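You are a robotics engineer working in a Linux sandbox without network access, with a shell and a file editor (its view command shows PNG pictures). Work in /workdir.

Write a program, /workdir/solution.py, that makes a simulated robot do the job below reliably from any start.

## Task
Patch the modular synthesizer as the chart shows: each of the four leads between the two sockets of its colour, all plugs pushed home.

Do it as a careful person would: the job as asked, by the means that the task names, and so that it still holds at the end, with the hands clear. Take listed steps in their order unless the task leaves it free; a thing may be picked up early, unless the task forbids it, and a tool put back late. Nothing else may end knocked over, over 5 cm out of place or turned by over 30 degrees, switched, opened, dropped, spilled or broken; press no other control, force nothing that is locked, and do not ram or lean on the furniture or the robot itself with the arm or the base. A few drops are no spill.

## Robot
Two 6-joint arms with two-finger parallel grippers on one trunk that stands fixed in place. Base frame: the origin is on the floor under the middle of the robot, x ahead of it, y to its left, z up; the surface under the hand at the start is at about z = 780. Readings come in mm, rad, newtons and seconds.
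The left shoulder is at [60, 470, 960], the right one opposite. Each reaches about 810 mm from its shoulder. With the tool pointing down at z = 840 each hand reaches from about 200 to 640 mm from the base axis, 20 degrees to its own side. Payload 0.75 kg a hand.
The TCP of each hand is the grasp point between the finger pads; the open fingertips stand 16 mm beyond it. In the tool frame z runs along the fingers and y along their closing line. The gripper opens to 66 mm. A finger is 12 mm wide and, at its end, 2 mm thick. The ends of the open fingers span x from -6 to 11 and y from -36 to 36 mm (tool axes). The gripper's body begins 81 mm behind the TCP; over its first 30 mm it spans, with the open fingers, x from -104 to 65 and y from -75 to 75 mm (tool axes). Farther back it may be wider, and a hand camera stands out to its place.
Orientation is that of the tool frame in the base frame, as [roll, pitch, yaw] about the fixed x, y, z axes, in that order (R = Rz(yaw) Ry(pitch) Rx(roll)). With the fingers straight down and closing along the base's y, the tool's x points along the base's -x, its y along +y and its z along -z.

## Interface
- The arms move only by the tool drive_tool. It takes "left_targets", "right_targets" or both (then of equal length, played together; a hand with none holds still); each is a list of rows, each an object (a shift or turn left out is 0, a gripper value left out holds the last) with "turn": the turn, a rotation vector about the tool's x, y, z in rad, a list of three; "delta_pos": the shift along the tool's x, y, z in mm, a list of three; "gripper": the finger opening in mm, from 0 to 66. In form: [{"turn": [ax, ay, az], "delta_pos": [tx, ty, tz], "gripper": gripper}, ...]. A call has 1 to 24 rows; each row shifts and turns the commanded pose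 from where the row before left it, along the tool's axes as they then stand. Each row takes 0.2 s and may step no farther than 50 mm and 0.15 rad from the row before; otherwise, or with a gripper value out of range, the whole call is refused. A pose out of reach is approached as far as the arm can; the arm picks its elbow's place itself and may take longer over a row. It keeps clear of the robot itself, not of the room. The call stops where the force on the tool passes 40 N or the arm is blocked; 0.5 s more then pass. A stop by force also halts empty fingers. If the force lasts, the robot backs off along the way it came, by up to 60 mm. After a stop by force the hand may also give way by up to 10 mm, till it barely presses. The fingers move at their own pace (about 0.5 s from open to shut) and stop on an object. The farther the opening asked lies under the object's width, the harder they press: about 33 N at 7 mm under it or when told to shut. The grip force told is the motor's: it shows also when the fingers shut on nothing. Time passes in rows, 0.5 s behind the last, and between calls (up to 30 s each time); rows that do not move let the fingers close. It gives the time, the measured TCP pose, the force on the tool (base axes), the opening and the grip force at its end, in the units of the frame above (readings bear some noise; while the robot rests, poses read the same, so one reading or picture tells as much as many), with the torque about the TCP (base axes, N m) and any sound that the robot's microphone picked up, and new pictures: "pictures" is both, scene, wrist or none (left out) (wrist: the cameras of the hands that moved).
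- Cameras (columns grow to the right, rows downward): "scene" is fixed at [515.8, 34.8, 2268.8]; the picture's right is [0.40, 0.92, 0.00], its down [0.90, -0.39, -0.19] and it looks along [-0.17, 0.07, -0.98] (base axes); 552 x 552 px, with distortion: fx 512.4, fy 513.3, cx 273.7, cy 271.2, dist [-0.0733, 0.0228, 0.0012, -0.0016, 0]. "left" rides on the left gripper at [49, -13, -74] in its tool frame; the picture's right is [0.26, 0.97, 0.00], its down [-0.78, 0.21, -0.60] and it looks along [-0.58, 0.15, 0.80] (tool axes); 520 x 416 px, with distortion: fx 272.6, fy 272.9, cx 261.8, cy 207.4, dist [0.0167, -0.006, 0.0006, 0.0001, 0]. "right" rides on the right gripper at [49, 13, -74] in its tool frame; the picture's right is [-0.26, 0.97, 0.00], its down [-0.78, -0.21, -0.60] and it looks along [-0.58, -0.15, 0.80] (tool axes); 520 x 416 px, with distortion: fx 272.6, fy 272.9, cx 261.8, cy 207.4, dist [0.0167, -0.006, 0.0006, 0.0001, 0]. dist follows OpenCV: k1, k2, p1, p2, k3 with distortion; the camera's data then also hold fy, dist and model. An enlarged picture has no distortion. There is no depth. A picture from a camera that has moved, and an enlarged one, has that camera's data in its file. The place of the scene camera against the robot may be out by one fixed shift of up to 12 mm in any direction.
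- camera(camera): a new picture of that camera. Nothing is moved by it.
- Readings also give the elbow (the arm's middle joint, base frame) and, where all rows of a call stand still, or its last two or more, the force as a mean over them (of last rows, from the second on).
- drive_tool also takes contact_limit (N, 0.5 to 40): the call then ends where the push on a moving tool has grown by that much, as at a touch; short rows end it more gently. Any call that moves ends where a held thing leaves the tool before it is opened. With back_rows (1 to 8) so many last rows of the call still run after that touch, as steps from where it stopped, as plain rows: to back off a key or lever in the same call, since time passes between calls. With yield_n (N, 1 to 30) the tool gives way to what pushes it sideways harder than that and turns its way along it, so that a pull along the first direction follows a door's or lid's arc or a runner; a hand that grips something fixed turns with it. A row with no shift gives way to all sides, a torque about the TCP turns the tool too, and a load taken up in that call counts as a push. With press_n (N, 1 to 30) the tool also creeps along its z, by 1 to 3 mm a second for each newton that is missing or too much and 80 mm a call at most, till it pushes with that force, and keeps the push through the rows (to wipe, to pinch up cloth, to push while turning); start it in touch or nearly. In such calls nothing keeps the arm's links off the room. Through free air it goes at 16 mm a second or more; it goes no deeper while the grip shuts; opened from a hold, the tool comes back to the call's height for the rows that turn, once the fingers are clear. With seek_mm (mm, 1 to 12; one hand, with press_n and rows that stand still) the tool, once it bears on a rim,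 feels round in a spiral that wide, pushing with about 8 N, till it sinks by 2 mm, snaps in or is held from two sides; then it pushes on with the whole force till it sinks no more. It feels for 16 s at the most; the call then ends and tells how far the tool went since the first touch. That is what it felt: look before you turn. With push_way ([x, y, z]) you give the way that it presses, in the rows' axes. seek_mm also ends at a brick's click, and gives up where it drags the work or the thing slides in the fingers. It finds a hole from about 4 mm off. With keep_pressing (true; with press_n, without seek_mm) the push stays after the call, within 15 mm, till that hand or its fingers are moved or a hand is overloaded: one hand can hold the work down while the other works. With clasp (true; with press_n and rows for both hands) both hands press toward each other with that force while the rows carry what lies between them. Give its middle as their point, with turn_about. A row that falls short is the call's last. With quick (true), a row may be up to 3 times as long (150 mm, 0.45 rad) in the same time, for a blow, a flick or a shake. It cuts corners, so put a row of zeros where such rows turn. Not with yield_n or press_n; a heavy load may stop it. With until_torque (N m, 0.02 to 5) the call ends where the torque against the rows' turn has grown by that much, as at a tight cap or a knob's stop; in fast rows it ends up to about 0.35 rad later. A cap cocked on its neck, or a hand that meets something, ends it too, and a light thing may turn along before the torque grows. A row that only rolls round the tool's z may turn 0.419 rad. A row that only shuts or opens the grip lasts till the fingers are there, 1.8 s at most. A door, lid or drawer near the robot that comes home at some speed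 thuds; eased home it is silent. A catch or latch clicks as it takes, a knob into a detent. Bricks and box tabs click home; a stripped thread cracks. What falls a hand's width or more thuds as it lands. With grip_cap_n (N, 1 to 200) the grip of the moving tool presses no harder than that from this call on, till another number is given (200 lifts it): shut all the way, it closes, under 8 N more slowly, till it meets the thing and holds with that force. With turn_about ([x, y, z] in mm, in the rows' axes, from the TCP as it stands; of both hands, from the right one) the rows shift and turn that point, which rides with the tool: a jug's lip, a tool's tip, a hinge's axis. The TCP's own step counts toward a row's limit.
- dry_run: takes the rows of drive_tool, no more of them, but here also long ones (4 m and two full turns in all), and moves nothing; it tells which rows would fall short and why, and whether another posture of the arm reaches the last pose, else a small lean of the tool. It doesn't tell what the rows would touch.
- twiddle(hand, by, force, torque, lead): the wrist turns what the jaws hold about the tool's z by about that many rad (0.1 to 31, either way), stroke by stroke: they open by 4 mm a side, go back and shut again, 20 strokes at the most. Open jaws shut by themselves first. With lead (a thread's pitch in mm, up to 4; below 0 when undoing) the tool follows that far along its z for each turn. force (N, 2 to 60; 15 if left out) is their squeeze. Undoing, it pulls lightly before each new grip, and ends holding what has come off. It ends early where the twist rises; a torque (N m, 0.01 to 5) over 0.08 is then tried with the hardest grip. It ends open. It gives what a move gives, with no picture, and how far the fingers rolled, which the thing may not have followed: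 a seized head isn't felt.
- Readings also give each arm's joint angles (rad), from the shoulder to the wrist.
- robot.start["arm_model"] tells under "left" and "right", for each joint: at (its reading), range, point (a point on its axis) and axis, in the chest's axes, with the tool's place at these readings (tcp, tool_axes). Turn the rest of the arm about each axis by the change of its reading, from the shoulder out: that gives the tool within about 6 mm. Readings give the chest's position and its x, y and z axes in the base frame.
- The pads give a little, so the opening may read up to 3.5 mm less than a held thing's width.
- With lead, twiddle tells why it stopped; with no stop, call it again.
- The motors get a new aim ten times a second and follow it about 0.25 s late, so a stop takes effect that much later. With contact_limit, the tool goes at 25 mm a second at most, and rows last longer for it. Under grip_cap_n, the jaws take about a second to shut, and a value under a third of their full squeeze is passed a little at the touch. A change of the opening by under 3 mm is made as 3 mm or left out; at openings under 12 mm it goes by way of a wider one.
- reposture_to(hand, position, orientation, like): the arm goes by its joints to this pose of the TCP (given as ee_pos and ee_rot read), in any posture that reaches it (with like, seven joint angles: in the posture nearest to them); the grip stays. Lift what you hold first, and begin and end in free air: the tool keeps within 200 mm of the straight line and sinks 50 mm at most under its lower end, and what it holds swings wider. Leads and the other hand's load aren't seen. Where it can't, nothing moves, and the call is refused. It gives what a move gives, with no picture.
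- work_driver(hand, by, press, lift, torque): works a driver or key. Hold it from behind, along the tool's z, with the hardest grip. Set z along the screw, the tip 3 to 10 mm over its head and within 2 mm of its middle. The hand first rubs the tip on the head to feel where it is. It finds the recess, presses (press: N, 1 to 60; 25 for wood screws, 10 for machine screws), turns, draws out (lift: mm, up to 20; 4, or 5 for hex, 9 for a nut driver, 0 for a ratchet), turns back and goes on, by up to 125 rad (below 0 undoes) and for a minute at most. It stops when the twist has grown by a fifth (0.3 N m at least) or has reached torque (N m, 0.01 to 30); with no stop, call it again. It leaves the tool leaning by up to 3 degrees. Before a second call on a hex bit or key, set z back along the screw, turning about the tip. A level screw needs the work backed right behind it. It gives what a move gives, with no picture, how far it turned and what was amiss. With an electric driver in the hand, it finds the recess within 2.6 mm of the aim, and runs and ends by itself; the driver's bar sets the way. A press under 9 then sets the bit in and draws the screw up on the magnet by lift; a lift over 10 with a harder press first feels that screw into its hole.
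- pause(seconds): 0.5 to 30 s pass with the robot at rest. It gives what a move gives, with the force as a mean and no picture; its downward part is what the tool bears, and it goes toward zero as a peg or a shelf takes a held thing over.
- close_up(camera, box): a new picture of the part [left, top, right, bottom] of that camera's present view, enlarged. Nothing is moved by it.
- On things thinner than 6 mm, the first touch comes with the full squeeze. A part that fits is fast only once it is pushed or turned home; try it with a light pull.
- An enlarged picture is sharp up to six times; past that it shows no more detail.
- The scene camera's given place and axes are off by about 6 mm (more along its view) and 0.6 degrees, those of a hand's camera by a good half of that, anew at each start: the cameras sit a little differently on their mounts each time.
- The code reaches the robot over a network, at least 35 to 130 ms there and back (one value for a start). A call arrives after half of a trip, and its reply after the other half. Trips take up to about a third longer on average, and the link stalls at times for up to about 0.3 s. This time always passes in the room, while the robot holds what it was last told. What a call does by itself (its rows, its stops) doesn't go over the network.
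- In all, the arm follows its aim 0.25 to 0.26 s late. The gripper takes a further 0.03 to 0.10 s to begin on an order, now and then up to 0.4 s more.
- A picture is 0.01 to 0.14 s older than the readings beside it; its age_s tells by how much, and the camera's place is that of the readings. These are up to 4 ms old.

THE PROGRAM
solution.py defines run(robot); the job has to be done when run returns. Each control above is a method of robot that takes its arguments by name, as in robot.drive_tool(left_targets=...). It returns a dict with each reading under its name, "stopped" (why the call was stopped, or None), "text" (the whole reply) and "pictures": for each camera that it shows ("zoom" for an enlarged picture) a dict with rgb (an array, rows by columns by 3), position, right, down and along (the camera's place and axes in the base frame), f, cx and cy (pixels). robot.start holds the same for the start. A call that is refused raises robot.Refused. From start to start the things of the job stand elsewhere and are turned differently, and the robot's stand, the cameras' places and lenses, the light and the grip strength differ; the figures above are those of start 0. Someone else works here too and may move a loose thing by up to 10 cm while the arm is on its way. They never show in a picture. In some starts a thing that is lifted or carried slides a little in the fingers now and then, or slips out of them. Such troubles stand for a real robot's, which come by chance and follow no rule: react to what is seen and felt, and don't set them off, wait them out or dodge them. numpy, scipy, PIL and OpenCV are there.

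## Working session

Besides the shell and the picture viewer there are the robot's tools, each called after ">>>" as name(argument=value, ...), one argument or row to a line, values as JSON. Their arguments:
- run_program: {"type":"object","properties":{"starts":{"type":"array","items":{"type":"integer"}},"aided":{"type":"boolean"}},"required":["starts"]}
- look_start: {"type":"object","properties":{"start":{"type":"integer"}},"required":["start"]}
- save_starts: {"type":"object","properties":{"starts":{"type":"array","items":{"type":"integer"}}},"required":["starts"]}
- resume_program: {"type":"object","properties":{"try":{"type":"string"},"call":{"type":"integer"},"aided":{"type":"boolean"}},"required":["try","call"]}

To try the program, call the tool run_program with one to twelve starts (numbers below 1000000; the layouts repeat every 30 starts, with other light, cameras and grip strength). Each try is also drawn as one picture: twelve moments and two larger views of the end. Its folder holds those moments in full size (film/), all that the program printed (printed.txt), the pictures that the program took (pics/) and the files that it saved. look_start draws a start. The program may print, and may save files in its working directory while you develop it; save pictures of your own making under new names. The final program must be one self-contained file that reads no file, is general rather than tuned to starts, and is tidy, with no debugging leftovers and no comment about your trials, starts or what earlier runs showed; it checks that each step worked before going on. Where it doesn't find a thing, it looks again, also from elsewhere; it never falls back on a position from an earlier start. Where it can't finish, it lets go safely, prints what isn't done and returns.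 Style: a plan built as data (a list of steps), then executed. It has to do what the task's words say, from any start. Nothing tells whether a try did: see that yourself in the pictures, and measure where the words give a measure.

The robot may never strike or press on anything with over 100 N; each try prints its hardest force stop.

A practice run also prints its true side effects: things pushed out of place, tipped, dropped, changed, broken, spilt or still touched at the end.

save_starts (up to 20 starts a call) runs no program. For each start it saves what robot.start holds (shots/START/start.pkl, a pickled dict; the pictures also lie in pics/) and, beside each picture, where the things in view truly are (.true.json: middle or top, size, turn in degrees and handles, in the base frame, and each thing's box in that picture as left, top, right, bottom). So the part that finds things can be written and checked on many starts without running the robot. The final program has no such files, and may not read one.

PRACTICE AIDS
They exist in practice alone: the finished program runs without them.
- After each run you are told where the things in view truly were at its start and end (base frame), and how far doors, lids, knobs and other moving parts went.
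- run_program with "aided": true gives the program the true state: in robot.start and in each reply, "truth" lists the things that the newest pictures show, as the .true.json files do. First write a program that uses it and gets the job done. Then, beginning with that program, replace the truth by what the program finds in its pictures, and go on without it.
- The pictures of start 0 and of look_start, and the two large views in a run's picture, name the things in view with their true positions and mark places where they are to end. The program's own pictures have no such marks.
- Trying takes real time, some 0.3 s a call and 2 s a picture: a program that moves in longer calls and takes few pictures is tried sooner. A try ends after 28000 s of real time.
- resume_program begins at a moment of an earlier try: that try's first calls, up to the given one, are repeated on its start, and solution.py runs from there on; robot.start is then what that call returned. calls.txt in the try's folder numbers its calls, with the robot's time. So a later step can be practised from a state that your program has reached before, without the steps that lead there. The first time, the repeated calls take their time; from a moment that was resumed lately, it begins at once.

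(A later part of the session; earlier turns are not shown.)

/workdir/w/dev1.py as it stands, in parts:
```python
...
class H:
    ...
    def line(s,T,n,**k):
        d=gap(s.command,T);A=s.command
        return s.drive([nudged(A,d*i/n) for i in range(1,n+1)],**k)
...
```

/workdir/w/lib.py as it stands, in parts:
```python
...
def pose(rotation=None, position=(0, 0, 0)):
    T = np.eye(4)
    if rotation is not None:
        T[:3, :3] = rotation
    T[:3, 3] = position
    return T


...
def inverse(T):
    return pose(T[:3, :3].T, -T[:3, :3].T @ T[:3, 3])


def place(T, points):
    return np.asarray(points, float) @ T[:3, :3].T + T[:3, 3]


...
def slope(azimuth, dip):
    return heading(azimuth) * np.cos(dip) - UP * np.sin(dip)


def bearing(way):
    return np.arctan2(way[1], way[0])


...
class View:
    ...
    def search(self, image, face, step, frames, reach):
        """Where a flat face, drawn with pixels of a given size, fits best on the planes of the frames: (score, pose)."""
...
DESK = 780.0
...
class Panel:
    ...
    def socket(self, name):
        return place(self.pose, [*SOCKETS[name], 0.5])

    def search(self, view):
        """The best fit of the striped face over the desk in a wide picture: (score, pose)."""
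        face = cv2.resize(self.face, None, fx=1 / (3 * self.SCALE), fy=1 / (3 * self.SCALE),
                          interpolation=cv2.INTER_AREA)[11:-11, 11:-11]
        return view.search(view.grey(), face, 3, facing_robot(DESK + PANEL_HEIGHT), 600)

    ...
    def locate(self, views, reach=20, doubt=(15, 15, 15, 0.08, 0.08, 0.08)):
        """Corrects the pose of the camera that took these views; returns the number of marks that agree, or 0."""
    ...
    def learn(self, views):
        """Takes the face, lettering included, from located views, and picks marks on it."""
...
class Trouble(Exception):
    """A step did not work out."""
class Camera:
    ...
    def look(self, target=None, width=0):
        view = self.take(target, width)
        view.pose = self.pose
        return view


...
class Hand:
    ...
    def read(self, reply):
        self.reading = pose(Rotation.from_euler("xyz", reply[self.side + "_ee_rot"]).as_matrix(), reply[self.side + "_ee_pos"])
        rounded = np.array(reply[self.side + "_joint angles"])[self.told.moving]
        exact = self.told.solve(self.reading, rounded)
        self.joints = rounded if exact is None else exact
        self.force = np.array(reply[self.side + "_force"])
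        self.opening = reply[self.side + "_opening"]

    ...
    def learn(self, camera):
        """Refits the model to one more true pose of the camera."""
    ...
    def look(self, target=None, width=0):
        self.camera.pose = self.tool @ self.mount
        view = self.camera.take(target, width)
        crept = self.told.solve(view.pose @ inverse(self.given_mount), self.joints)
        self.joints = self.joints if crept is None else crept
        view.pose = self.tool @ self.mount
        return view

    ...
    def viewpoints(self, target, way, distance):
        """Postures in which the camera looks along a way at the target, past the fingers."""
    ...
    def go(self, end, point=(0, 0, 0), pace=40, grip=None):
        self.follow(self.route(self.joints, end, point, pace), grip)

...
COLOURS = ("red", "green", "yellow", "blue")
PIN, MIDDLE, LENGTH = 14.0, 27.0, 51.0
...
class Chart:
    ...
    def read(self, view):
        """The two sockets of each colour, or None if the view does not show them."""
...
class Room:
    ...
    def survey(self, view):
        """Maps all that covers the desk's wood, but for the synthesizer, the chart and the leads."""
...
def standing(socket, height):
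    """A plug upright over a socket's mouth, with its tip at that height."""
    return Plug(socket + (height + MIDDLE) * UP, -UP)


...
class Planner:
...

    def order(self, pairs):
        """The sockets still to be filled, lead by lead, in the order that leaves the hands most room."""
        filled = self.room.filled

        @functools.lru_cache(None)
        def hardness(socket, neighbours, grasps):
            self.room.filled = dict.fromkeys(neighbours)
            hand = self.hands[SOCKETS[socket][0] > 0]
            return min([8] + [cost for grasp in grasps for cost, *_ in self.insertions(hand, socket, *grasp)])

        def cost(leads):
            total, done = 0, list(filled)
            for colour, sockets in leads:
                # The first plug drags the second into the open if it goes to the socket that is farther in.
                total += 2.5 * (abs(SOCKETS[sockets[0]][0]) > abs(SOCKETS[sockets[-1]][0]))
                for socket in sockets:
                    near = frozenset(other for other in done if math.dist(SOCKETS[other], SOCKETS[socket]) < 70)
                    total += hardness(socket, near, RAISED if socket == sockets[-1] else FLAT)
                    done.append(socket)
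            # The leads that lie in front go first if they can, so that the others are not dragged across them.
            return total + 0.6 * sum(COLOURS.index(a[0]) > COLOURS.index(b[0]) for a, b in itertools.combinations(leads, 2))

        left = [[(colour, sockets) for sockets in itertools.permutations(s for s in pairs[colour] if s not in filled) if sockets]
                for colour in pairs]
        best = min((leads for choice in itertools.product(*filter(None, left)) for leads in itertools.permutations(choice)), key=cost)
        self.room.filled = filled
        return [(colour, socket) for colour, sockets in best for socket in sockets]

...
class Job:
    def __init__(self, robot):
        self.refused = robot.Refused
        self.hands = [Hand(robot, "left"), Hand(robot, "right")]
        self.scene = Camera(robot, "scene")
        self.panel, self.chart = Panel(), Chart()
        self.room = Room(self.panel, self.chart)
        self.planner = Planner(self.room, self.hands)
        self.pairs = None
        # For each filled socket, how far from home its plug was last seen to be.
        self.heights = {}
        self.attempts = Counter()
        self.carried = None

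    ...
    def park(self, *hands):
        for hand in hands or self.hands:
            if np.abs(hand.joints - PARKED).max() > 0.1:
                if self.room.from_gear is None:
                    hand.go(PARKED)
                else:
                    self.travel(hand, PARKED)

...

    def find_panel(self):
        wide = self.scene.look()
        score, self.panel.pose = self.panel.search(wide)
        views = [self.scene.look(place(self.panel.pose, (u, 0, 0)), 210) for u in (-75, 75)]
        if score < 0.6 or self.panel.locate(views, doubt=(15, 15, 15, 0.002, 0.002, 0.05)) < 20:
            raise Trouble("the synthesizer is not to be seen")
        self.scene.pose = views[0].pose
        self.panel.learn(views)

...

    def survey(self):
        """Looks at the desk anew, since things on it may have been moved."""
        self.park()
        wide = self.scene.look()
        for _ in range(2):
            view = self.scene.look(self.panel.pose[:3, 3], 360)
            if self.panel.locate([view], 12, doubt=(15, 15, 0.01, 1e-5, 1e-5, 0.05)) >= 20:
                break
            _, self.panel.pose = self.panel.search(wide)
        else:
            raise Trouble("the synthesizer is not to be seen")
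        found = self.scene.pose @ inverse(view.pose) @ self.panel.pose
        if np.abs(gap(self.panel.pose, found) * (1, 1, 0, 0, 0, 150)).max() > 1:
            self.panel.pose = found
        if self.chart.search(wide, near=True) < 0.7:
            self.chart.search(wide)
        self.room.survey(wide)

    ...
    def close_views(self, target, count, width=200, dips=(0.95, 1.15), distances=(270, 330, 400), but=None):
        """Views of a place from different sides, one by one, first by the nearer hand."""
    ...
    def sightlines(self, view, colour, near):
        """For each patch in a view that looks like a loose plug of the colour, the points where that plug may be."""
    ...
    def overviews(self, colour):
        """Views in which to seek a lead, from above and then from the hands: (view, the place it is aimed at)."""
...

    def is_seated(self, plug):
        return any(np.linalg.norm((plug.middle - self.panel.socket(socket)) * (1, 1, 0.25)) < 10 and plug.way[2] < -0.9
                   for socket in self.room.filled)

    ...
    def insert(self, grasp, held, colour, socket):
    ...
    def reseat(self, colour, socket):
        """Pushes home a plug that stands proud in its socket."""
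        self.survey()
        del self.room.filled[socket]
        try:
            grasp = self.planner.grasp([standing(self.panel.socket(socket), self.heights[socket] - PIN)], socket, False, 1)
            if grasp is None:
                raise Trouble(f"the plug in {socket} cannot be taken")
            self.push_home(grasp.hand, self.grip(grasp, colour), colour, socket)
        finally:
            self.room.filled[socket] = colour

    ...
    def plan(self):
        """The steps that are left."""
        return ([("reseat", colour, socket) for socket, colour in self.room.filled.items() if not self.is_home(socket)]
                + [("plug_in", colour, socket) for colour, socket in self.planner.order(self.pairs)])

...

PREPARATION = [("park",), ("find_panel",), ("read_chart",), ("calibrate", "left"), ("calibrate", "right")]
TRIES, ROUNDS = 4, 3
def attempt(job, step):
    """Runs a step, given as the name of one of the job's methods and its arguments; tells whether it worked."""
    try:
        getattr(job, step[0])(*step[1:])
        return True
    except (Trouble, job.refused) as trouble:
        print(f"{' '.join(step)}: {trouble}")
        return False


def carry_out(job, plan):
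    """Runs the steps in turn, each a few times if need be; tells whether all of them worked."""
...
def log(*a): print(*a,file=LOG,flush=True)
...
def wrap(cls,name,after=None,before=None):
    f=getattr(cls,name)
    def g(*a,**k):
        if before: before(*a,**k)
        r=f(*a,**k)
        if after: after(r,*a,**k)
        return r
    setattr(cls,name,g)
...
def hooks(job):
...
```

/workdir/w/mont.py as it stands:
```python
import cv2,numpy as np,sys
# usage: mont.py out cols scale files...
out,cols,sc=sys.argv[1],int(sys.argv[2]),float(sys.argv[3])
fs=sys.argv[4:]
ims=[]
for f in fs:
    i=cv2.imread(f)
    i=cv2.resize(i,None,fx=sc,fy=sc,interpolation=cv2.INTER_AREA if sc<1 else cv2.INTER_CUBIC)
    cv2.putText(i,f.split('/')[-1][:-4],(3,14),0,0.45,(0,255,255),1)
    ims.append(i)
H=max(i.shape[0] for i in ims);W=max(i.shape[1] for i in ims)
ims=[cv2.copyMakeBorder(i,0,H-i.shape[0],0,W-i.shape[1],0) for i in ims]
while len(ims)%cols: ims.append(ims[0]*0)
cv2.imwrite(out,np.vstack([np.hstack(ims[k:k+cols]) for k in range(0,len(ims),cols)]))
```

```bash
cd /workdir; cat w/hooks.py w/dev3.py w/summ.py w/mk.sh w/full.py; sh w/mk.sh; nproc
```

```text
import os,time,traceback
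STATE={'n':0,'job':None,'calls':0}
def wrap(cls,name,after=None,before=None):
    f=getattr(cls,name)
    def g(*a,**k):
        if before: before(*a,**k)
        r=f(*a,**k)
        if after: after(r,*a,**k)
        return r
    setattr(cls,name,g)
def uv(job,p): return place(inverse(job.panel.pose),p.middle).round(1),job.panel.pose[:3,:3].T@p.way
def hooks(job):
    STATE['job']=job;os.makedirs('fits',exist_ok=True)
    robot=job.hands[0].robot
    def fit(r,self,views,colour,*a,**k):
        p,ag=r;STATE['n']+=1;n=STATE['n'];who=sys._getframe(2).f_code.co_name
        log('  fit',n,who,colour,*uv(job,p),'moved',p.middle-self.middle,'%.1f deg'%np.degrees(angle_between(p.way,self.way)),np.array(ag))
        sheet('fits/%03d.png'%n,[draw(v,p,240) for v in views],len(views))
        if min(ag)<.6 and who not in('sightlines','height_in'): pickle.dump((self,views,colour,a,k),open('fits/%03d.pkl'%n,'wb'))
    wrap(Plug,'fit',fit)
    def loc0(self,views,*a,**k): STATE['g']=views[0].pose
    def loc(r,self,views,*a,**k): d=gap(STATE['g'],views[0].pose);log('  locate' if r>=15 else '  NOLOC',r,d[:3],np.degrees(d[3:]))
    wrap(Panel,'locate',loc,loc0)
    wrap(Chart,'search',lambda r,self,*a,**k:log('  locate chart %.2f'%r,self.pose[:3,3]))
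    def edge(r,self,T,point,push=0,gain=.8):
        log('   edge F%d'%push,'miss',place(self.tool,point)-place(T,point),'z %.1f'%place(self.tool,point)[2],'rot',gap(T,self.tool)[3:]*1e3,'F',self.force,'SNAP' if 'snap' in r else '',[l for l in r.split('\n') if 'heard' in l and 'snap' not in l] or '')
    wrap(Hand,'edge',edge)
    wrap(Hand,'feel',lambda r,self:log('  feel',r*1e3,'sag',self.sag*1e3))
    def snap(name):
        pickle.dump(job,open(name,'wb'))
    def grasp0(self,plugs,socket,*a,**k): STATE['t']=time.process_time();[log(' FOUND',*uv(job,p)) for p in plugs]
    def grasp(g,self,plugs,socket,*a,**k):
        if not g: log(' NO GRASP');return
        T=g.hand.chain.forward(g.end)[0];Tp=g.hand.chain.forward(g.pick)[0]
        log(' GRASP %.1fs cost %.1f twist %.0f'%(time.process_time()-STATE['t'],g.cost,np.degrees(self.twist(g))),g.hand.side,'plug',[p is g.plug for p in plugs].index(True),'BA'[int(g.held.way[0]>0)]+'%.0f'%np.degrees(np.arccos(g.held.way[2])),'room %.1f'%self.roominess(shifted(Tp,2.5*UP)),'az %.0f'%np.degrees(bearing(T[:3,2])),'q',g.pick,g.end,'post %.2f %d'%(abs(g.posts[0].way@T[:3,1]),g.posts[0].distance))
    wrap(Planner,'grasp',grasp,grasp0)
    wrap(Job,'take',lambda r,self,g,*a:log('  took',r.middle,r.way,'planned',g.held.middle,'open',g.hand.opening))
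    wrap(Job,'measure',lambda r,self,*a,**k:log('  held',r[0].middle,r[0].way,'%.2f'%r[1]))
    wrap(Job,'height_in',lambda r,self,*a,**k:log(' HEIGHT',a[2],'%.1f'%r))
    def step(self,*a): log('STEP',*a,'call',STATE['calls']);pickle.dump(job,open('job%04d.pkl'%STATE['calls'],'wb'))
    wrap(Job,'plug_in',before=step);wrap(Job,'reseat',before=lambda s,*a:log('STEP reseat',*a));wrap(Job,'inspect',before=lambda s:log('STEP inspect call',STATE['calls']))
    def cords(r,self,*a): log(' CORD',(len(r[0])-1)*CORD_STEP,place(inverse(job.panel.pose),r[0][-1]).round())
    wrap(Job,'trace_cords',cords)
    def tr2(r,views,colour,*a):
        STATE['n']+=1;sheet('fits/%03d.png'%STATE['n'],[draw_cord(v,r,300) for v in views],len(views));log('  trace',STATE['n'],colour,len(r))
    wrap(sys.modules[__name__],'trace',tr2)
    def shift(g,self,handles,*a):
        if not g and handles: pickle.dump((job,handles,*a),open('shift%03d.pkl'%STATE['n'],'wb'))
        if not g: log(' SHIFT NONE');return
        log(' SHIFT c%d b%d'%(g.cost,g.handle.behind),g.hand.side[0].upper(),'BA'[int(g.held.way[0]>0)]+'%.0f'%np.degrees(np.arccos(g.held.way[2])),'to',*uv(job,g.held.moved(g.hand.chain.forward(g.end)[0])))
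    wrap(Planner,'shift',shift)
    def surv(r,self):
        STATE['s']=STATE.get('s',0)+1;v=self.scene.look(self.panel.pose[:3,3],680)
        im,_=v.flatten(v.rgb,shifted(self.panel.pose,-25*UP),np.arange(-330,330,1.),np.arange(170,-190,-1.));cv2.imwrite('s%02d.png'%STATE['s'],im[...,::-1]);log('SURVEY',STATE['s'])
    wrap(Job,'survey',surv)
    def tr(self,*a):
        Exception.__init__(self,*a);log(' TROUBLE',*a,[f.name for f in traceback.extract_stack()[-6:-1] if f.name!='g'][-2:])
    Trouble.__init__=tr
class Counting:
    def __init__(s,r): s.r=r;s.start=r.start;s.Refused=r.Refused
    def __getattr__(s,n):
        f=getattr(s.r,n)
        def g(**k):
            STATE['calls']+=1;r=f(**k)
            if r.get('stopped') or 'out of reach' in r['text']: log(' STOP call',STATE['calls'],r.get('stopped') or 'out of reach')
            return r
        return g

Job.__getstate__=lambda s:{k:v for k,v in s.__dict__.items() if k!='refused'}
_run=run
def run(robot):
    wrap(Job,'__init__',lambda r,self,*a:hooks(self));wrap(Job,'read_chart',lambda r,self:log('PANEL',self.panel.pose[:3,3].round()))
    _run(Counting(robot))

import pickle,sys
np.set_printoptions(precision=2,suppress=True,linewidth=200)
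LOG=open('log.txt','w')
def log(*a): print(*a,file=LOG,flush=True)
rad=np.radians
DOWN=axes([0,0,-1],[-1,0,0])
Hand.__getstate__=Camera.__getstate__=lambda s:{k:v for k,v in s.__dict__.items() if k!='robot'}
def calib(s,P,vs,reach=20):
    g=vs[0].pose;n=P.locate(vs,reach);d=gap(g,vs[0].pose)
    log(' calib',s.side,n,d[:3],np.degrees(d[3:]))
    if n: s.learn(vs[0].pose)
    return n
def lean(az,tilt,sign):
    z=heading(az)*np.sin(tilt)-UP*np.cos(tilt)
    return axes(z,sign*(heading(az)*np.cos(tilt)+UP*np.sin(tilt)))
def at(R,p,point=(0,0,12)): return pose(R,np.array(p,float)-R@np.array(point,float))
def draw(view,plug,size=240,mm=80):
    off=getattr(view,'offset',0)
    pts,out,pl,w=outline(plug.middle+off,plug.way,view.pose[:3,3],1.25)
    c=view.project(plug.middle+off);sc=view.focal[0]/place(inverse(view.pose),plug.middle)[2];k=size/(mm*sc)
    M=np.array([[k,0,size/2-k*c[0]],[0,k,size/2-k*c[1]]]);im=cv2.warpAffine(view.rgb[...,::-1],M,(size,size),flags=cv2.INTER_CUBIC)
    f=lambda p:tuple(int(round(x)) for x in (view.project(p)-c)*k+size/2)
    hid=hidden(view,pts+.5*out)
    for p,o,ww,h in zip(pts,out,w,hid):
        if ww>0: cv2.line(im,f(p),f(p+o*.7),(255,0,255) if h else (255,255,0),1)
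    cv2.circle(im,f(plug.at(0)+off),2,(255,255,255),1)
    return im
def sheet(name,ims,cols):
    ims=list(ims)
    while len(ims)%cols: ims.append(ims[0]*0)
    cv2.imwrite(name,np.vstack([np.hstack(ims[k:k+cols]) for k in range(0,len(ims),cols)]))
def draw_cord(view,pts,size=400):
    px=view.project(pts);c=(px.min(0)+px.max(0))/2;k=size/max(np.ptp(px,axis=0).max()*1.35,120)
    im=cv2.warpAffine(view.rgb[...,::-1],np.array([[k,0,size/2-k*c[0]],[0,k,size/2-k*c[1]]]),(size,size),flags=cv2.INTER_CUBIC)
    for p in (px-c)*k+size/2: cv2.circle(im,(int(p[0]),int(p[1])),1,(255,255,255),-1)
    return im
import sys,re
for d in sys.argv[1:]:
    out='== '+d
    for l in open(d+'/log.txt'):
        l=re.sub(r'\s+',' ',l).replace('[ ','[').replace(' ]',']').strip();w=l.split(' ')[0]
        num=lambda t:[float(x) for x in re.findall(r'-?\d+\.?\d*',t)]
        if w=='PANEL': out+=' '+l[6:]
        elif w=='STEP': out+='\n'+re.sub(r'(\w)\w* (filter|oscillator|wobble|output|envelope) ',lambda m:m[1]+' '+m[2][:3]+'.',l[5:]).replace('call ','#')+':'
        elif w=='SURVEY': out+=' s'+l[7:]
        elif w=='FOUND': x=num(l);out+=' (%d,%d,%d>%.1f,%.1f,%.1f)'%tuple(x)
        elif w=='GRASP': m=re.search(r'cost (\S+) twist (\S+) (\w)\w+ plug (\d) (\S+) room (\S+) az (\S+)',l);out+=' %s%s %s c%s r%s az%s'%(m[3].upper(),m[4],m[5],m[1],m[6],m[7])
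        elif w=='HEIGHT': out+=' h'+l.split(' ')[-1]
        elif w=='SHIFT': out+=' '+re.sub(r'\.\d*(?=[ \]])','',l.split('] [')[0])
        elif w in('NO','TROUBLE','STOP','CORD'): out+=' '+l+';'
    print(out)
cd /workdir; cat src/[a-g]_*.py w/dev3.py w/hooks.py > w/lib.py
import sys;sys.path.insert(0,'/workdir/w')
from lib import run
2
```

>>> resume_program(
  try="runs/029_start17",
  call=462,
)

```text
start 17: the program ran to its end; ended at 1564 s after 389 calls; force stops 0; side effects: none; picture: runs/031_start17/film.png
truly, at the start (base frame, mm): red patch lead middle [459.0, 311.0, 783.0]; red patch plug middle [420.0, 221.0, 785.0], turned -168.0 degrees; red patch plug middle [464.0, 212.0, 785.0], turned 175.0 degrees; green patch lead middle [524.0, 325.0, 783.0]; green patch plug middle [513.0, 226.0, 785.0], turned -64.0 degrees; green patch plug middle [556.0, 231.0, 785.0], turned -155.0 degrees; yellow patch lead middle [486.0, -342.0, 783.0]; yellow patch plug middle [434.0, -258.0, 785.0], turned -153.0 degrees; yellow patch plug middle [476.0, -244.0, 785.0], turned -151.0 degrees; blue patch lead middle [638.0, -338.0, 783.0]; blue patch plug middle [566.0, -271.0, 785.0], turned -136.0 degrees; blue patch plug middle [602.0, -246.0, 785.0], turned -127.0 degrees; wobble knob middle [550.0, 97.0, 838.0], turned to -0.0 degrees (shut -135.0, open 135.0); output knob middle [561.0, -139.0, 838.0], turned to -0.0 degrees (shut -135.0, open 135.0); oscillator knob middle [553.0, 38.0, 838.0], turned to -0.0 degrees (shut -135.0, open 135.0); envelope knob middle [558.0, -80.0, 838.0], turned to -0.0 degrees (shut -135.0, open 135.0)
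truly, at the end (base frame, mm): red patch lead middle [449.0, -19.0, 859.0]; red patch plug middle [474.0, 20.0, 842.0], turned 166.0 degrees; red patch plug middle [503.0, -10.0, 842.0], turned 91.0 degrees; green patch lead middle [534.0, 35.0, 898.0]; green patch plug middle [498.0, 108.0, 842.0], turned 120.0 degrees; green patch plug middle [473.0, -11.0, 842.0], turned 178.0 degrees; yellow patch lead middle [537.0, -74.0, 919.0]; yellow patch plug middle [508.0, -127.0, 842.0], turned 61.0 degrees; yellow patch plug middle [489.0, -39.0, 842.0], turned 94.0 degrees; blue patch lead middle [518.0, -116.0, 907.0]; blue patch plug middle [479.0, -98.0, 842.0], turned -24.0 degrees; blue patch plug middle [482.0, -157.0, 842.0], turned 16.0 degrees; output knob middle [561.0, -139.0, 838.0], turned to -0.0 degrees (shut -135.0, open 135.0); keys channel fader middle [688.0, -270.0, 847.0], slid to 0.0 (shut 0.0, open 72.0); tape channel fader middle [688.0, -224.0, 847.0], slid to 0.0 (shut 0.0, open 72.0); guitar channel fader middle [688.0, -316.0, 847.0], slid to 0.0 (shut 0.0, open 72.0)
truly, parts that move: wobble knob turns from -135 (shut) to 135 (open) degrees: -0 at the start, -0 to -0 on the way, -0 at the end; output knob turns from -135 (shut) to 135 (open) degrees: -0 at the start, -0 to -0 on the way, -0 at the end; oscillator knob turns from -135 (shut) to 135 (open) degrees: -0 at the start, -0 to -0 on the way, -0 at the end; envelope knob turns from -135 (shut) to 135 (open) degrees: -0 at the start, -0 to -0 on the way, -0 at the end; tape channel fader slides from 0 (shut) to 72 (open) mm: 0 at the start, 0 to 0 on the way, 0 at the end; keys channel fader slides from 0 (shut) to 72 (open) mm: 0 at the start, 0 to 0 on the way, 0 at the end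; drums channel fader slides from 0 (shut) to 72 (open) mm: 0 at the start, 0 to 0 on the way, 0 at the end; guitar channel fader slides from 0 (shut) to 72 (open) mm: 0 at the start, 0 to 0 on the way, 0 at the end
plug_in red oscillator out: the red lead is not in the fingers
```

```bash
cd /workdir; python w/summ.py runs/031_start17 | cut -c1-700; ls runs/031_start17 | head -40
```

```text
== runs/031_start17
b out.level #3: s1 NO GRASP; SHIFT NONE CORD 345.0 [168. 79. -51.]; SHIFT c2 b89 R A90 to [148 -40 16.5 s2 (177,-35,-27>0.5,-0.2,-0.8) R0 A52 c0.5 r1.7 az108 h0.3
r osc.out #146: s3 (-68,-73,-40>-0.9,-0.1,-0.3) NO GRASP; SHIFT NONE CORD 340.0 [-79. -74. -52.]; SHIFT c6 b149 R B45 to [-88 -90 8.8 TROUBLE the red lead is not in the fingers ['shift', 'take'];
r osc.out #177: s4 (-65,-71,-42>-1.0,-0.1,-0.3) NO GRASP; SHIFT NONE CORD 345.0 [-81. -70. -52.]; SHIFT c8 b164 R B45 to [-74 -95 13.3 s5 (-160,-74,-44>-1.0,0.1,0.0) NO GRASP; SHIFT NONE CORD 275.0 [-174. -70. -52.]; SHIFT c10 b164 L A60 to [-115 -24 55.7 s6 (-194,-45,-29>-0.6,0.3,-0.7) L0 A52 c1.5 r3.2 az-0 h0.3
inspect #305: s7 h0.2 h0.5 hinf h0.8 hinf h0.1 hinf h8.2 h0.5 h0.6 hinf h7.3 hinf h8.5 h0.1 h7.5 h6.6
reseat y out.in: s8 (104,-12,20>0.0,0.0,-1.0) R0 A52 c0.9 r1.4 az108 h0.5
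calls.txt
film
film.png
fits
job0003.pkl
job0146.pkl
job0177.pkl
log.txt
pics
printed.txt
s01.png
s02.png
s03.png
s04.png
s05.png
s06.png
s07.png
s08.png
shift029.pkl
shift045.pkl
shift058.pkl
solution.py
```

View /workdir/runs/031_start17/film.png

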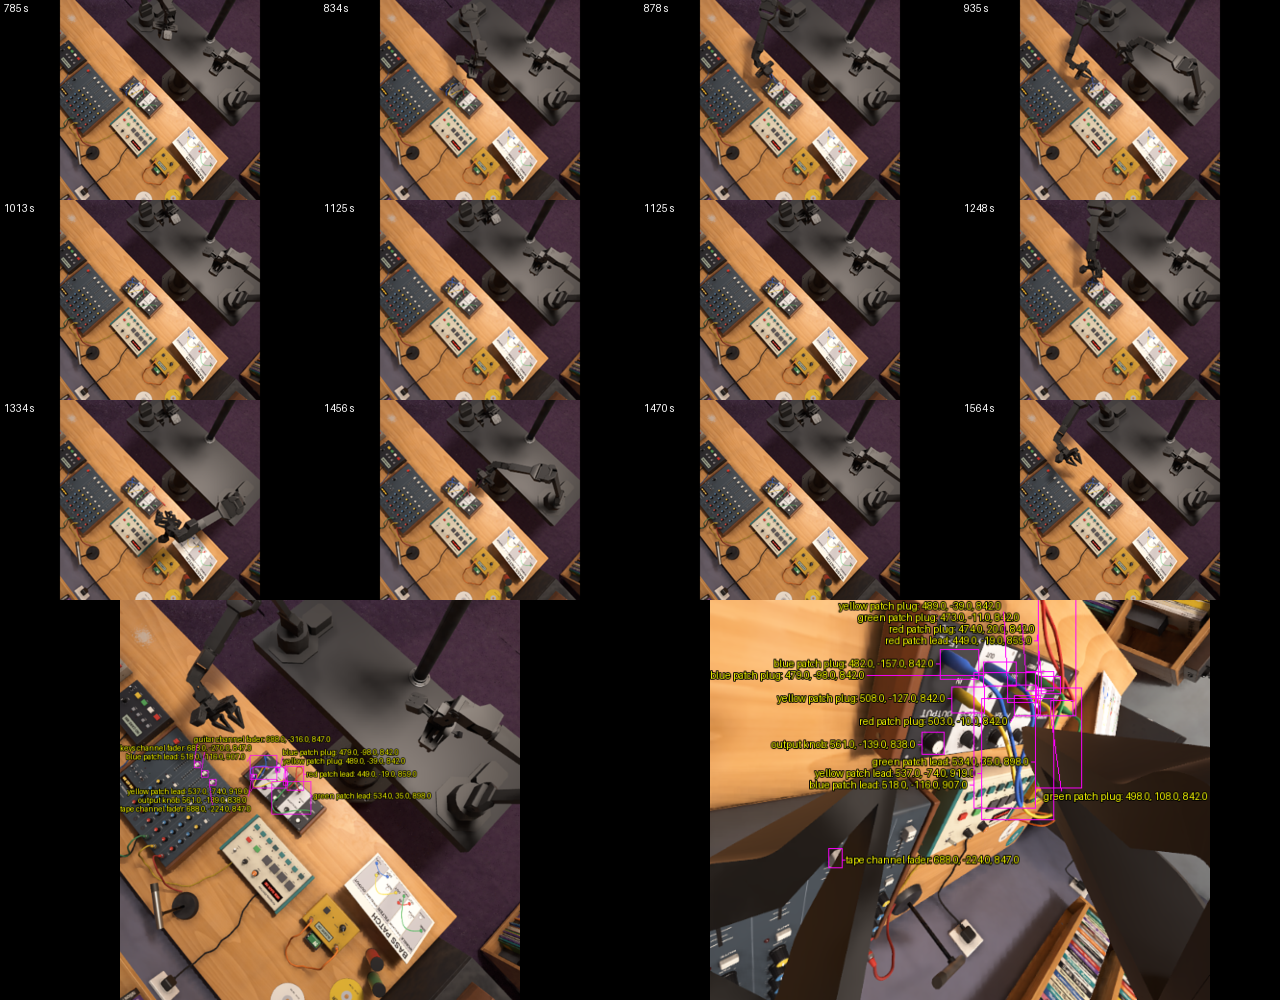

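```bash
cd /workdir/runs/031_start17; python ../../w/mont.py /workdir/w/m0.png 3 0.75 s01.png s02.png s03.png s04.png s05.png s06.png; grep -n -A14 "SHIFT c6" log.txt | cut -c1-200
```

```text
126: SHIFT c6 b149 R B45 to [-88.2 -90.4   8.8] [-0.89  0.34 -0.3 ]
127-   edge F1 miss [-1.16 -0.89 -0.5 ] z 840.1 rot [-5.92 -0.21  2.67] F [0.3 0.4 1. ]  
128- TROUBLE the red lead is not in the fingers ['shift', 'take']
129-STEP red oscillator out call 177
130-  locate 77 [-0.05  0.08 -0.  ] [ 0.   -0.   -0.01]
131-  locate chart 0.72 [522.16 527.77 835.  ]
132-SURVEY 4
133-  fit 34 sightlines red [-70.  -75.5 -51.8] [-0.21 -0.11 -0.97] moved [ 0.21 -0.84  0.12] 9.5 deg [0.59]
134-  fit 35 sightlines red [-200.5  286.2  -46.9] [-0.65 -0.75 -0.1 ] moved [1.48 2.4  0.14] 9.8 deg [0.23]
135-  fit 36 sightlines red [-215.5  284.7  -47.8] [ 0.81 -0.48 -0.33] moved [0.29 0.86 0.02] 2.2 deg [0.25]
136-  fit 37 sightlines red [-227.1  287.6  -46.2] [ 0.5  -0.81 -0.31] moved [0.76 0.25 0.12] 5.3 deg [0.22]
137-  fit 38 sightlines red [-229.3  296.2  -51.6] [-0.19 -0.14  0.97] moved [ 1.7  -0.64  0.31] 12.8 deg [0.78]
138-  fit 39 sightlines red [-240.7  287.8  -46.1] [ 0.54 -0.75 -0.39] moved [-0.    2.41 -0.03] 21.6 deg [0.35]
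139-  fit 40 find red [-65.9 -72.  -42. ] [-0.95 -0.05 -0.3 ] moved [ 1.09 -1.41 -4.91] 24.9 deg [0.32 0.7  0.58]
140-  fit 41 find red [-65.8 -72.  -42.5] [-0.95 -0.05 -0.31] moved [ 0.73 -1.13 -2.44] 4.5 deg [0.29 0.67 0.59]
```

View /workdir/w/m0.png

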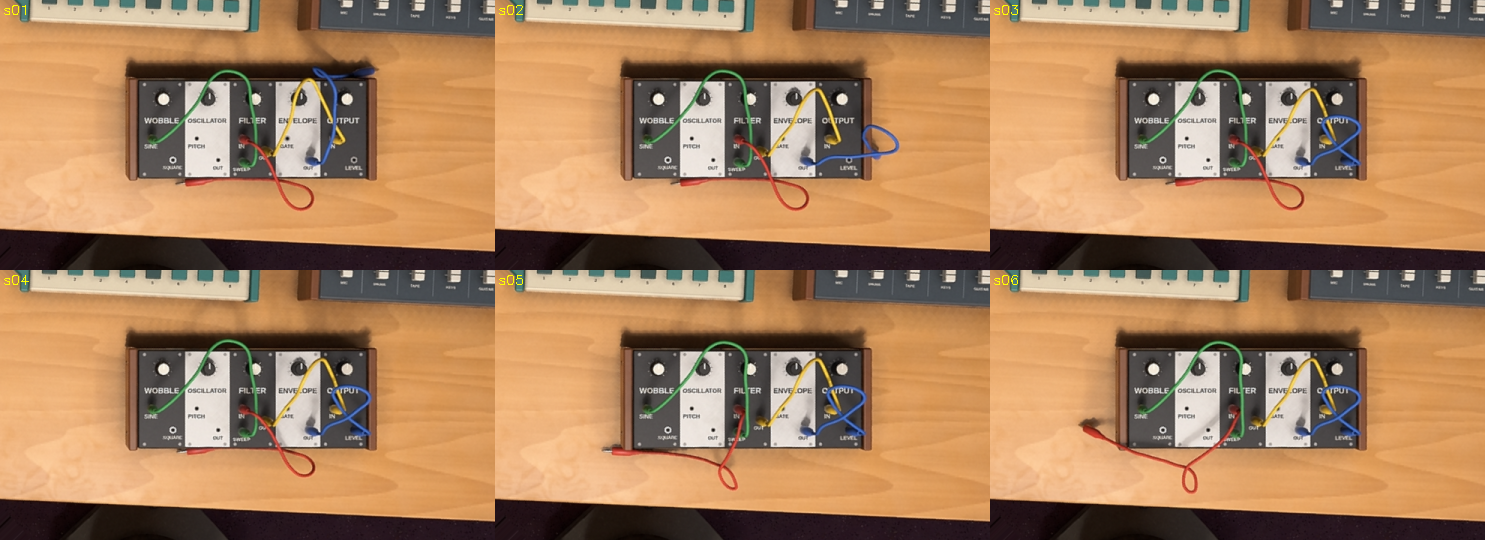

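```bash
cd /workdir; cp -r src w/src_031; grep -h "locate chart" runs/029_*/log.txt | awk '{print $3}' | sort | uniq -c | tr '\n' ' '
python - <<'E'
import re
p='/workdir/src/g_job.py';s=open(p).read()
a=s.index("    def find_panel(self):");b=s.index("    def survey(self):")
s=s[:a]+'''    def wide_views(self):
        """The desk as a whole: from above and then, should that not do, from each hand."""
        yield self.scene.look()
        for hand, across in itertools.product(self.hands, (0, 400)):
            target = np.array([450, across * hand.sign, DESK])
            for q in itertools.islice(hand.viewpoints(target, slope(bearing(target - hand.chain.shoulder), 1.1), 450), 1):
                hand.go(q)
                view = hand.look()
                self.park()
                yield view

    def find_panel(self):
        for wide in self.wide_views():
            _, rough = self.panel.search(wide)
            score, self.panel.pose = self.panel.search(self.scene.look(rough[:3, 3], 700))
            views = [self.scene.look(place(self.panel.pose, (u, 0, 0)), 210) for u in (-75, 75)]
            if score > 0.6 and self.panel.locate(views, doubt=(15, 15, 15, 0.002, 0.002, 0.05)) >= 20:
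                self.scene.pose = views[0].pose
                self.panel.learn(views)
                return
        raise Trouble("the synthesizer is not to be seen")

    def find_chart(self):
        for wide in self.wide_views():
            self.chart.search(wide)
            if self.chart.search(self.scene.look(self.chart.pose[:3, 3], 460), near=True) > 0.55:
                self.room.survey(self.scene.look())
                return
        raise Trouble("the chart is not to be seen")

    def read_chart(self):
        self.survey()
        middle = self.chart.pose[:3, 3]
        from_hands = (view for _, view in self.close_views(middle, 4, 520, distances=(400, 330)))
        for view in itertools.chain([self.scene.look(middle, 460)], from_hands):
            self.chart.search(view, near=True)
            self.pairs = self.chart.read(view)
            if self.pairs is not None:
                return
        raise Trouble("the chart cannot be read")

'''+s[b:]
s=s.replace("if self.chart.search(wide, near=True) < 0.7:","if self.chart.search(wide, near=True) < 0.62:")
s=s.replace('''    def is_seated(self, plug):''','''    def find_leads(self):
        """Notes how far back on the desk each lead lies."""
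        for colour in self.pairs:
            view, spot = next(self.overviews(colour))
            rows = [place(inverse(self.panel.pose), line[0])[1] for line in self.sightlines(view, colour, spot)[:2]]
            self.rows[colour] = np.mean(rows) if rows else 0

    def is_seated(self, plug):''')
s=s.replace("        self.pairs = None\n","        self.pairs, self.rows = None, {}\n")
s=s.replace("self.planner.order(self.pairs)","self.planner.order(self.pairs, self.rows)")
s=s.replace('''PREPARATION = [("park",), ("find_panel",), ("read_chart",), ("calibrate", "left"), ("calibrate", "right")]''',
'''PREPARATION = [("park",), ("find_panel",), ("find_chart",), ("calibrate", "left"), ("calibrate", "right"),
               ("read_chart",), ("find_leads",)]''')
s=s.replace("    except (Trouble, job.refused) as trouble:","    except (Trouble, job.refused, ValueError, cv2.error) as trouble:")
s=s.replace('''            grasp = self.planner.grasp([standing(self.panel.socket(socket), self.heights[socket] - PIN)], socket, False, 1)''',
'''            plug = standing(self.panel.socket(socket), min(self.heights[socket], PIN / 2) - PIN)
            grasp = self.planner.grasp([plug], socket, False, 1)''')
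open(p,'w').write(s)
p='/workdir/src/f_plan.py';s=open(p).read()
s=s.replace("def order(self, pairs):","def order(self, pairs, rows):")
s=s.replace("0.6 * sum(COLOURS.index(a[0]) > COLOURS.index(b[0]) for a, b in itertools.combinations(leads, 2))","0.6 * sum(rows[a] > rows[b] for (a, _), (b, _) in itertools.combinations(leads, 2))")
open(p,'w').write(s)
p='/workdir/w/hooks.py';s=open(p).read()
s=s.replace("wrap(Job,'read_chart',lambda r,self:log('PANEL',self.panel.pose[:3,3].round()))","wrap(Job,'find_leads',lambda r,self:log('PANEL',self.panel.pose[:3,3].round(),'%.0f'%(np.degrees(bearing(self.panel.pose[:3,1]))),*['%s%d'%(c[0],v) for c,v in self.rows.items()]))")
s=s.replace("    wrap(Chart,'search'","    wrap(Panel,'search',lambda r,self,*a:log('  locate panel %.2f'%r[0],r[1][:3,3]))\n    wrap(Chart,'search'")
open(p,'w').write(s)
E
python -c "import numpy as np;print(np.__version__, np.linalg.LinAlgError.__mro__)"
sh w/mk.sh
cat > solution.py <<'E'
import sys;sys.path.insert(0,'/workdir/w')
from lib import *
def run(robot):
    job=Job(robot);hooks(job);job.park()
    for k,v in enumerate(job.wide_views()):
        cv2.imwrite('wide%d.png'%k,v.rgb[...,::-1]);job.panel.search(v);job.chart.search(v)
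    carry_out(job,PREPARATION);log('PANEL',job.pairs,job.rows,job.plan())
    for k,(_,v) in enumerate(job.close_views(job.chart.pose[:3,3],4,520,distances=(400,330))):
        cv2.imwrite('chart%d.png'%k,v.rgb[...,::-1]);job.chart.search(v,near=True);log('PANEL read',job.chart.read(v)==job.pairs)
E
```

```text
      1 0.66       1 0.69       2 0.70      17 0.72      23 0.73       9 0.76      20 0.77      25 0.78      32 0.80       1 0.83      31 0.84       3 0.85 2.3.5 (<class 'numpy.linalg.LinAlgError'>, <class 'ValueError'>, <class 'Exception'>, <class 'BaseException'>, <class 'object'>)
```

>>> run_program(
  starts=[3],
)

```text
start 3: the program ran to its end; ended at 156 s after 63 calls; force stops 0; side effects: none; picture: runs/032_start3/film.png
truly, at the start (base frame, mm): red patch lead middle [430.0, 213.0, 783.0]; red patch plug middle [426.0, 114.0, 785.0], turned -149.0 degrees; red patch plug middle [469.0, 123.0, 785.0], turned -152.0 degrees; green patch lead middle [531.0, 231.0, 783.0]; green patch plug middle [504.0, 136.0, 785.0], turned -166.0 degrees; green patch plug middle [548.0, 134.0, 785.0], turned -171.0 degrees; yellow patch lead middle [372.0, -464.0, 782.0]; yellow patch plug middle [409.0, -373.0, 785.0], turned -180.0 degrees; yellow patch plug middle [445.0, -398.0, 785.0], turned -41.0 degrees; blue patch lead middle [562.0, -465.0, 783.0]; blue patch plug middle [507.0, -383.0, 785.0], turned -149.0 degrees; blue patch plug middle [548.0, -367.0, 785.0], turned -140.0 degrees; wobble knob middle [541.0, -24.0, 838.0], turned to -0.0 degrees (shut -135.0, open 135.0); output knob middle [521.0, -259.0, 838.0], turned to -0.0 degrees (shut -135.0, open 135.0); oscillator knob middle [536.0, -82.0, 838.0], turned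 to -0.0 degrees (shut -135.0, open 135.0); envelope knob middle [526.0, -200.0, 838.0], turned to -0.0 degrees (shut -135.0, open 135.0)
truly, at the end (base frame, mm): red patch lead middle [430.0, 213.0, 783.0]; red patch plug middle [426.0, 114.0, 785.0], turned -149.0 degrees; red patch plug middle [469.0, 123.0, 785.0], turned -152.0 degrees; green patch lead middle [531.0, 231.0, 783.0]; green patch plug middle [504.0, 136.0, 785.0], turned -166.0 degrees; green patch plug middle [548.0, 134.0, 785.0], turned -171.0 degrees; yellow patch lead middle [372.0, -464.0, 782.0]; yellow patch plug middle [409.0, -373.0, 785.0], turned -180.0 degrees; yellow patch plug middle [445.0, -398.0, 785.0], turned -41.0 degrees; blue patch lead middle [562.0, -465.0, 783.0]; blue patch plug middle [507.0, -383.0, 785.0], turned -149.0 degrees; blue patch plug middle [548.0, -367.0, 785.0], turned -140.0 degrees; patch chart middle [502.0, 444.0, 835.0], turned -90.0 degrees; shaker middle [680.0, 520.0, 835.0], turned -90.0 degrees; shaker middle [730.0, 580.0, 835.0], turned -90.0 degrees; open reel deck middle [700.0, 916.0, 1085.0], turned -90.0 degrees
truly, parts that move: wobble knob turns from -135 (shut) to 135 (open) degrees: -0 at the start, -0 to -0 on the way, -0 at the end; output knob turns from -135 (shut) to 135 (open) degrees: -0 at the start, -0 to -0 on the way, -0 at the end; oscillator knob turns from -135 (shut) to 135 (open) degrees: -0 at the start, -0 to -0 on the way, -0 at the end; envelope knob turns from -135 (shut) to 135 (open) degrees: -0 at the start, -0 to -0 on the way, -0 at the end; filter knob turns from -135 (shut) to 135 (open) degrees: -0 at the start, -0 to -0 on the way, -0 at the end; step four button slides from 0 (shut) to 3 (open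) mm: -0 at the start, -0 to -0 on the way, -0 at the end; step three button slides from 0 (shut) to 3 (open) mm: -0 at the start, -0 to -0 on the way, -0 at the end; wire selector turns from -50 (shut) to 50 (open) degrees: -50 at the start, -50 to -50 on the way, -50 at the end
```

```bash
cd /workdir/runs/032_start3; grep -E "panel|chart|PANEL|TROUB" log.txt | cut -c1-420; python ../../w/mont.py /workdir/w/m0.png 4 0.6 wide[1-4].png chart*.png
```

```text
  locate panel 0.92 [ 491.92 -136.93  830.  ]
  locate chart 0.79 [496.92 451.2  835.  ]
  locate panel 0.75 [ 488.14 -151.75  830.  ]
  locate chart 0.43 [ 190.35 -283.05  835.  ]
  locate panel 0.45 [427.36 133.57 830.  ]
  locate chart 0.59 [504.04 386.43 835.  ]
  locate panel 0.82 [ 510.1  -127.57  830.  ]
  locate chart 0.46 [ -50.64 -146.08  835.  ]
  locate panel 0.63 [ 483.41 -151.92  830.  ]
  locate chart 0.24 [-44.83 -25.01 835.  ]
  locate panel 0.92 [ 491.92 -136.93  830.  ]
  locate panel 0.88 [ 491.92 -136.93  830.  ]
  locate chart 0.81 [480.03 447.45 835.  ]
  locate chart 0.79 [481.92 446.79 835.  ]
  locate chart 0.81 [480.05 447.45 835.  ]
  locate chart 0.79 [481.94 446.8  835.  ]
PANEL {'red': ['oscillator out', 'filter in'], 'green': ['wobble sine', 'filter sweep'], 'yellow': ['filter out', 'output in'], 'blue': ['envelope out', 'output level']} {'red': np.float64(-66.74756505533148), 'green': np.float64(11.193979431308378), 'yellow': np.float64(-44.68245337959377), 'blue': np.float64(57.071547827742336)} [('plug_in', 'green', 'filter sweep'), ('plug_in', 'green', 'wobble sine'), ('plug_in',
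  locate chart 0.52 [484.56 447.38 835.  ]
PANEL read True
  locate chart 0.65 [483.72 441.66 835.  ]
PANEL read True
  locate chart 0.64 [482.75 451.87 835.  ]
PANEL read False
  locate chart 0.64 [481.14 437.75 835.  ]
PANEL read False
```

View /workdir/w/m0.png

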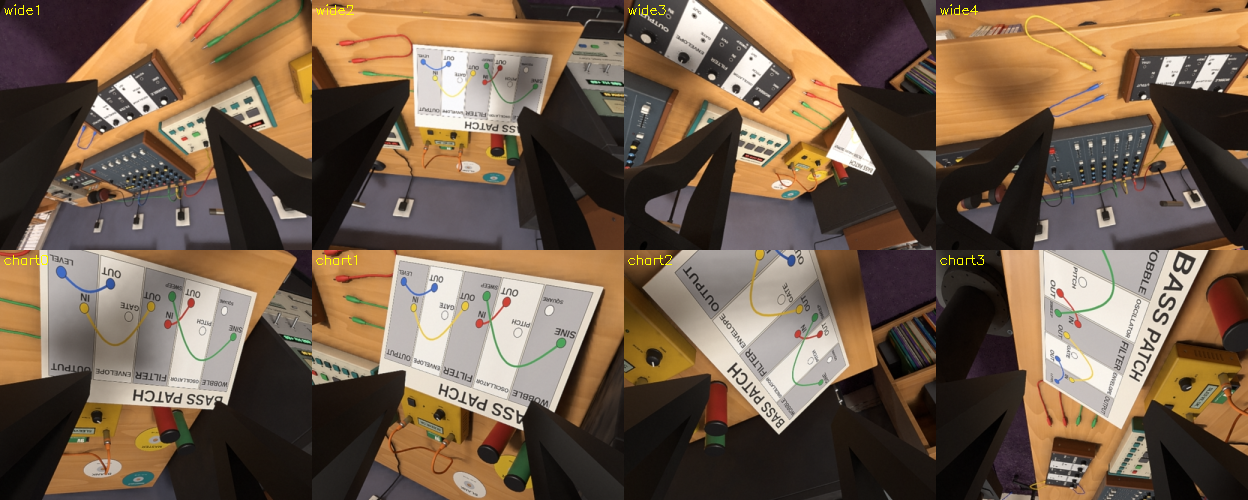

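```bash
cd /workdir; cp w/full.py solution.py
```

```text
(no output)
```

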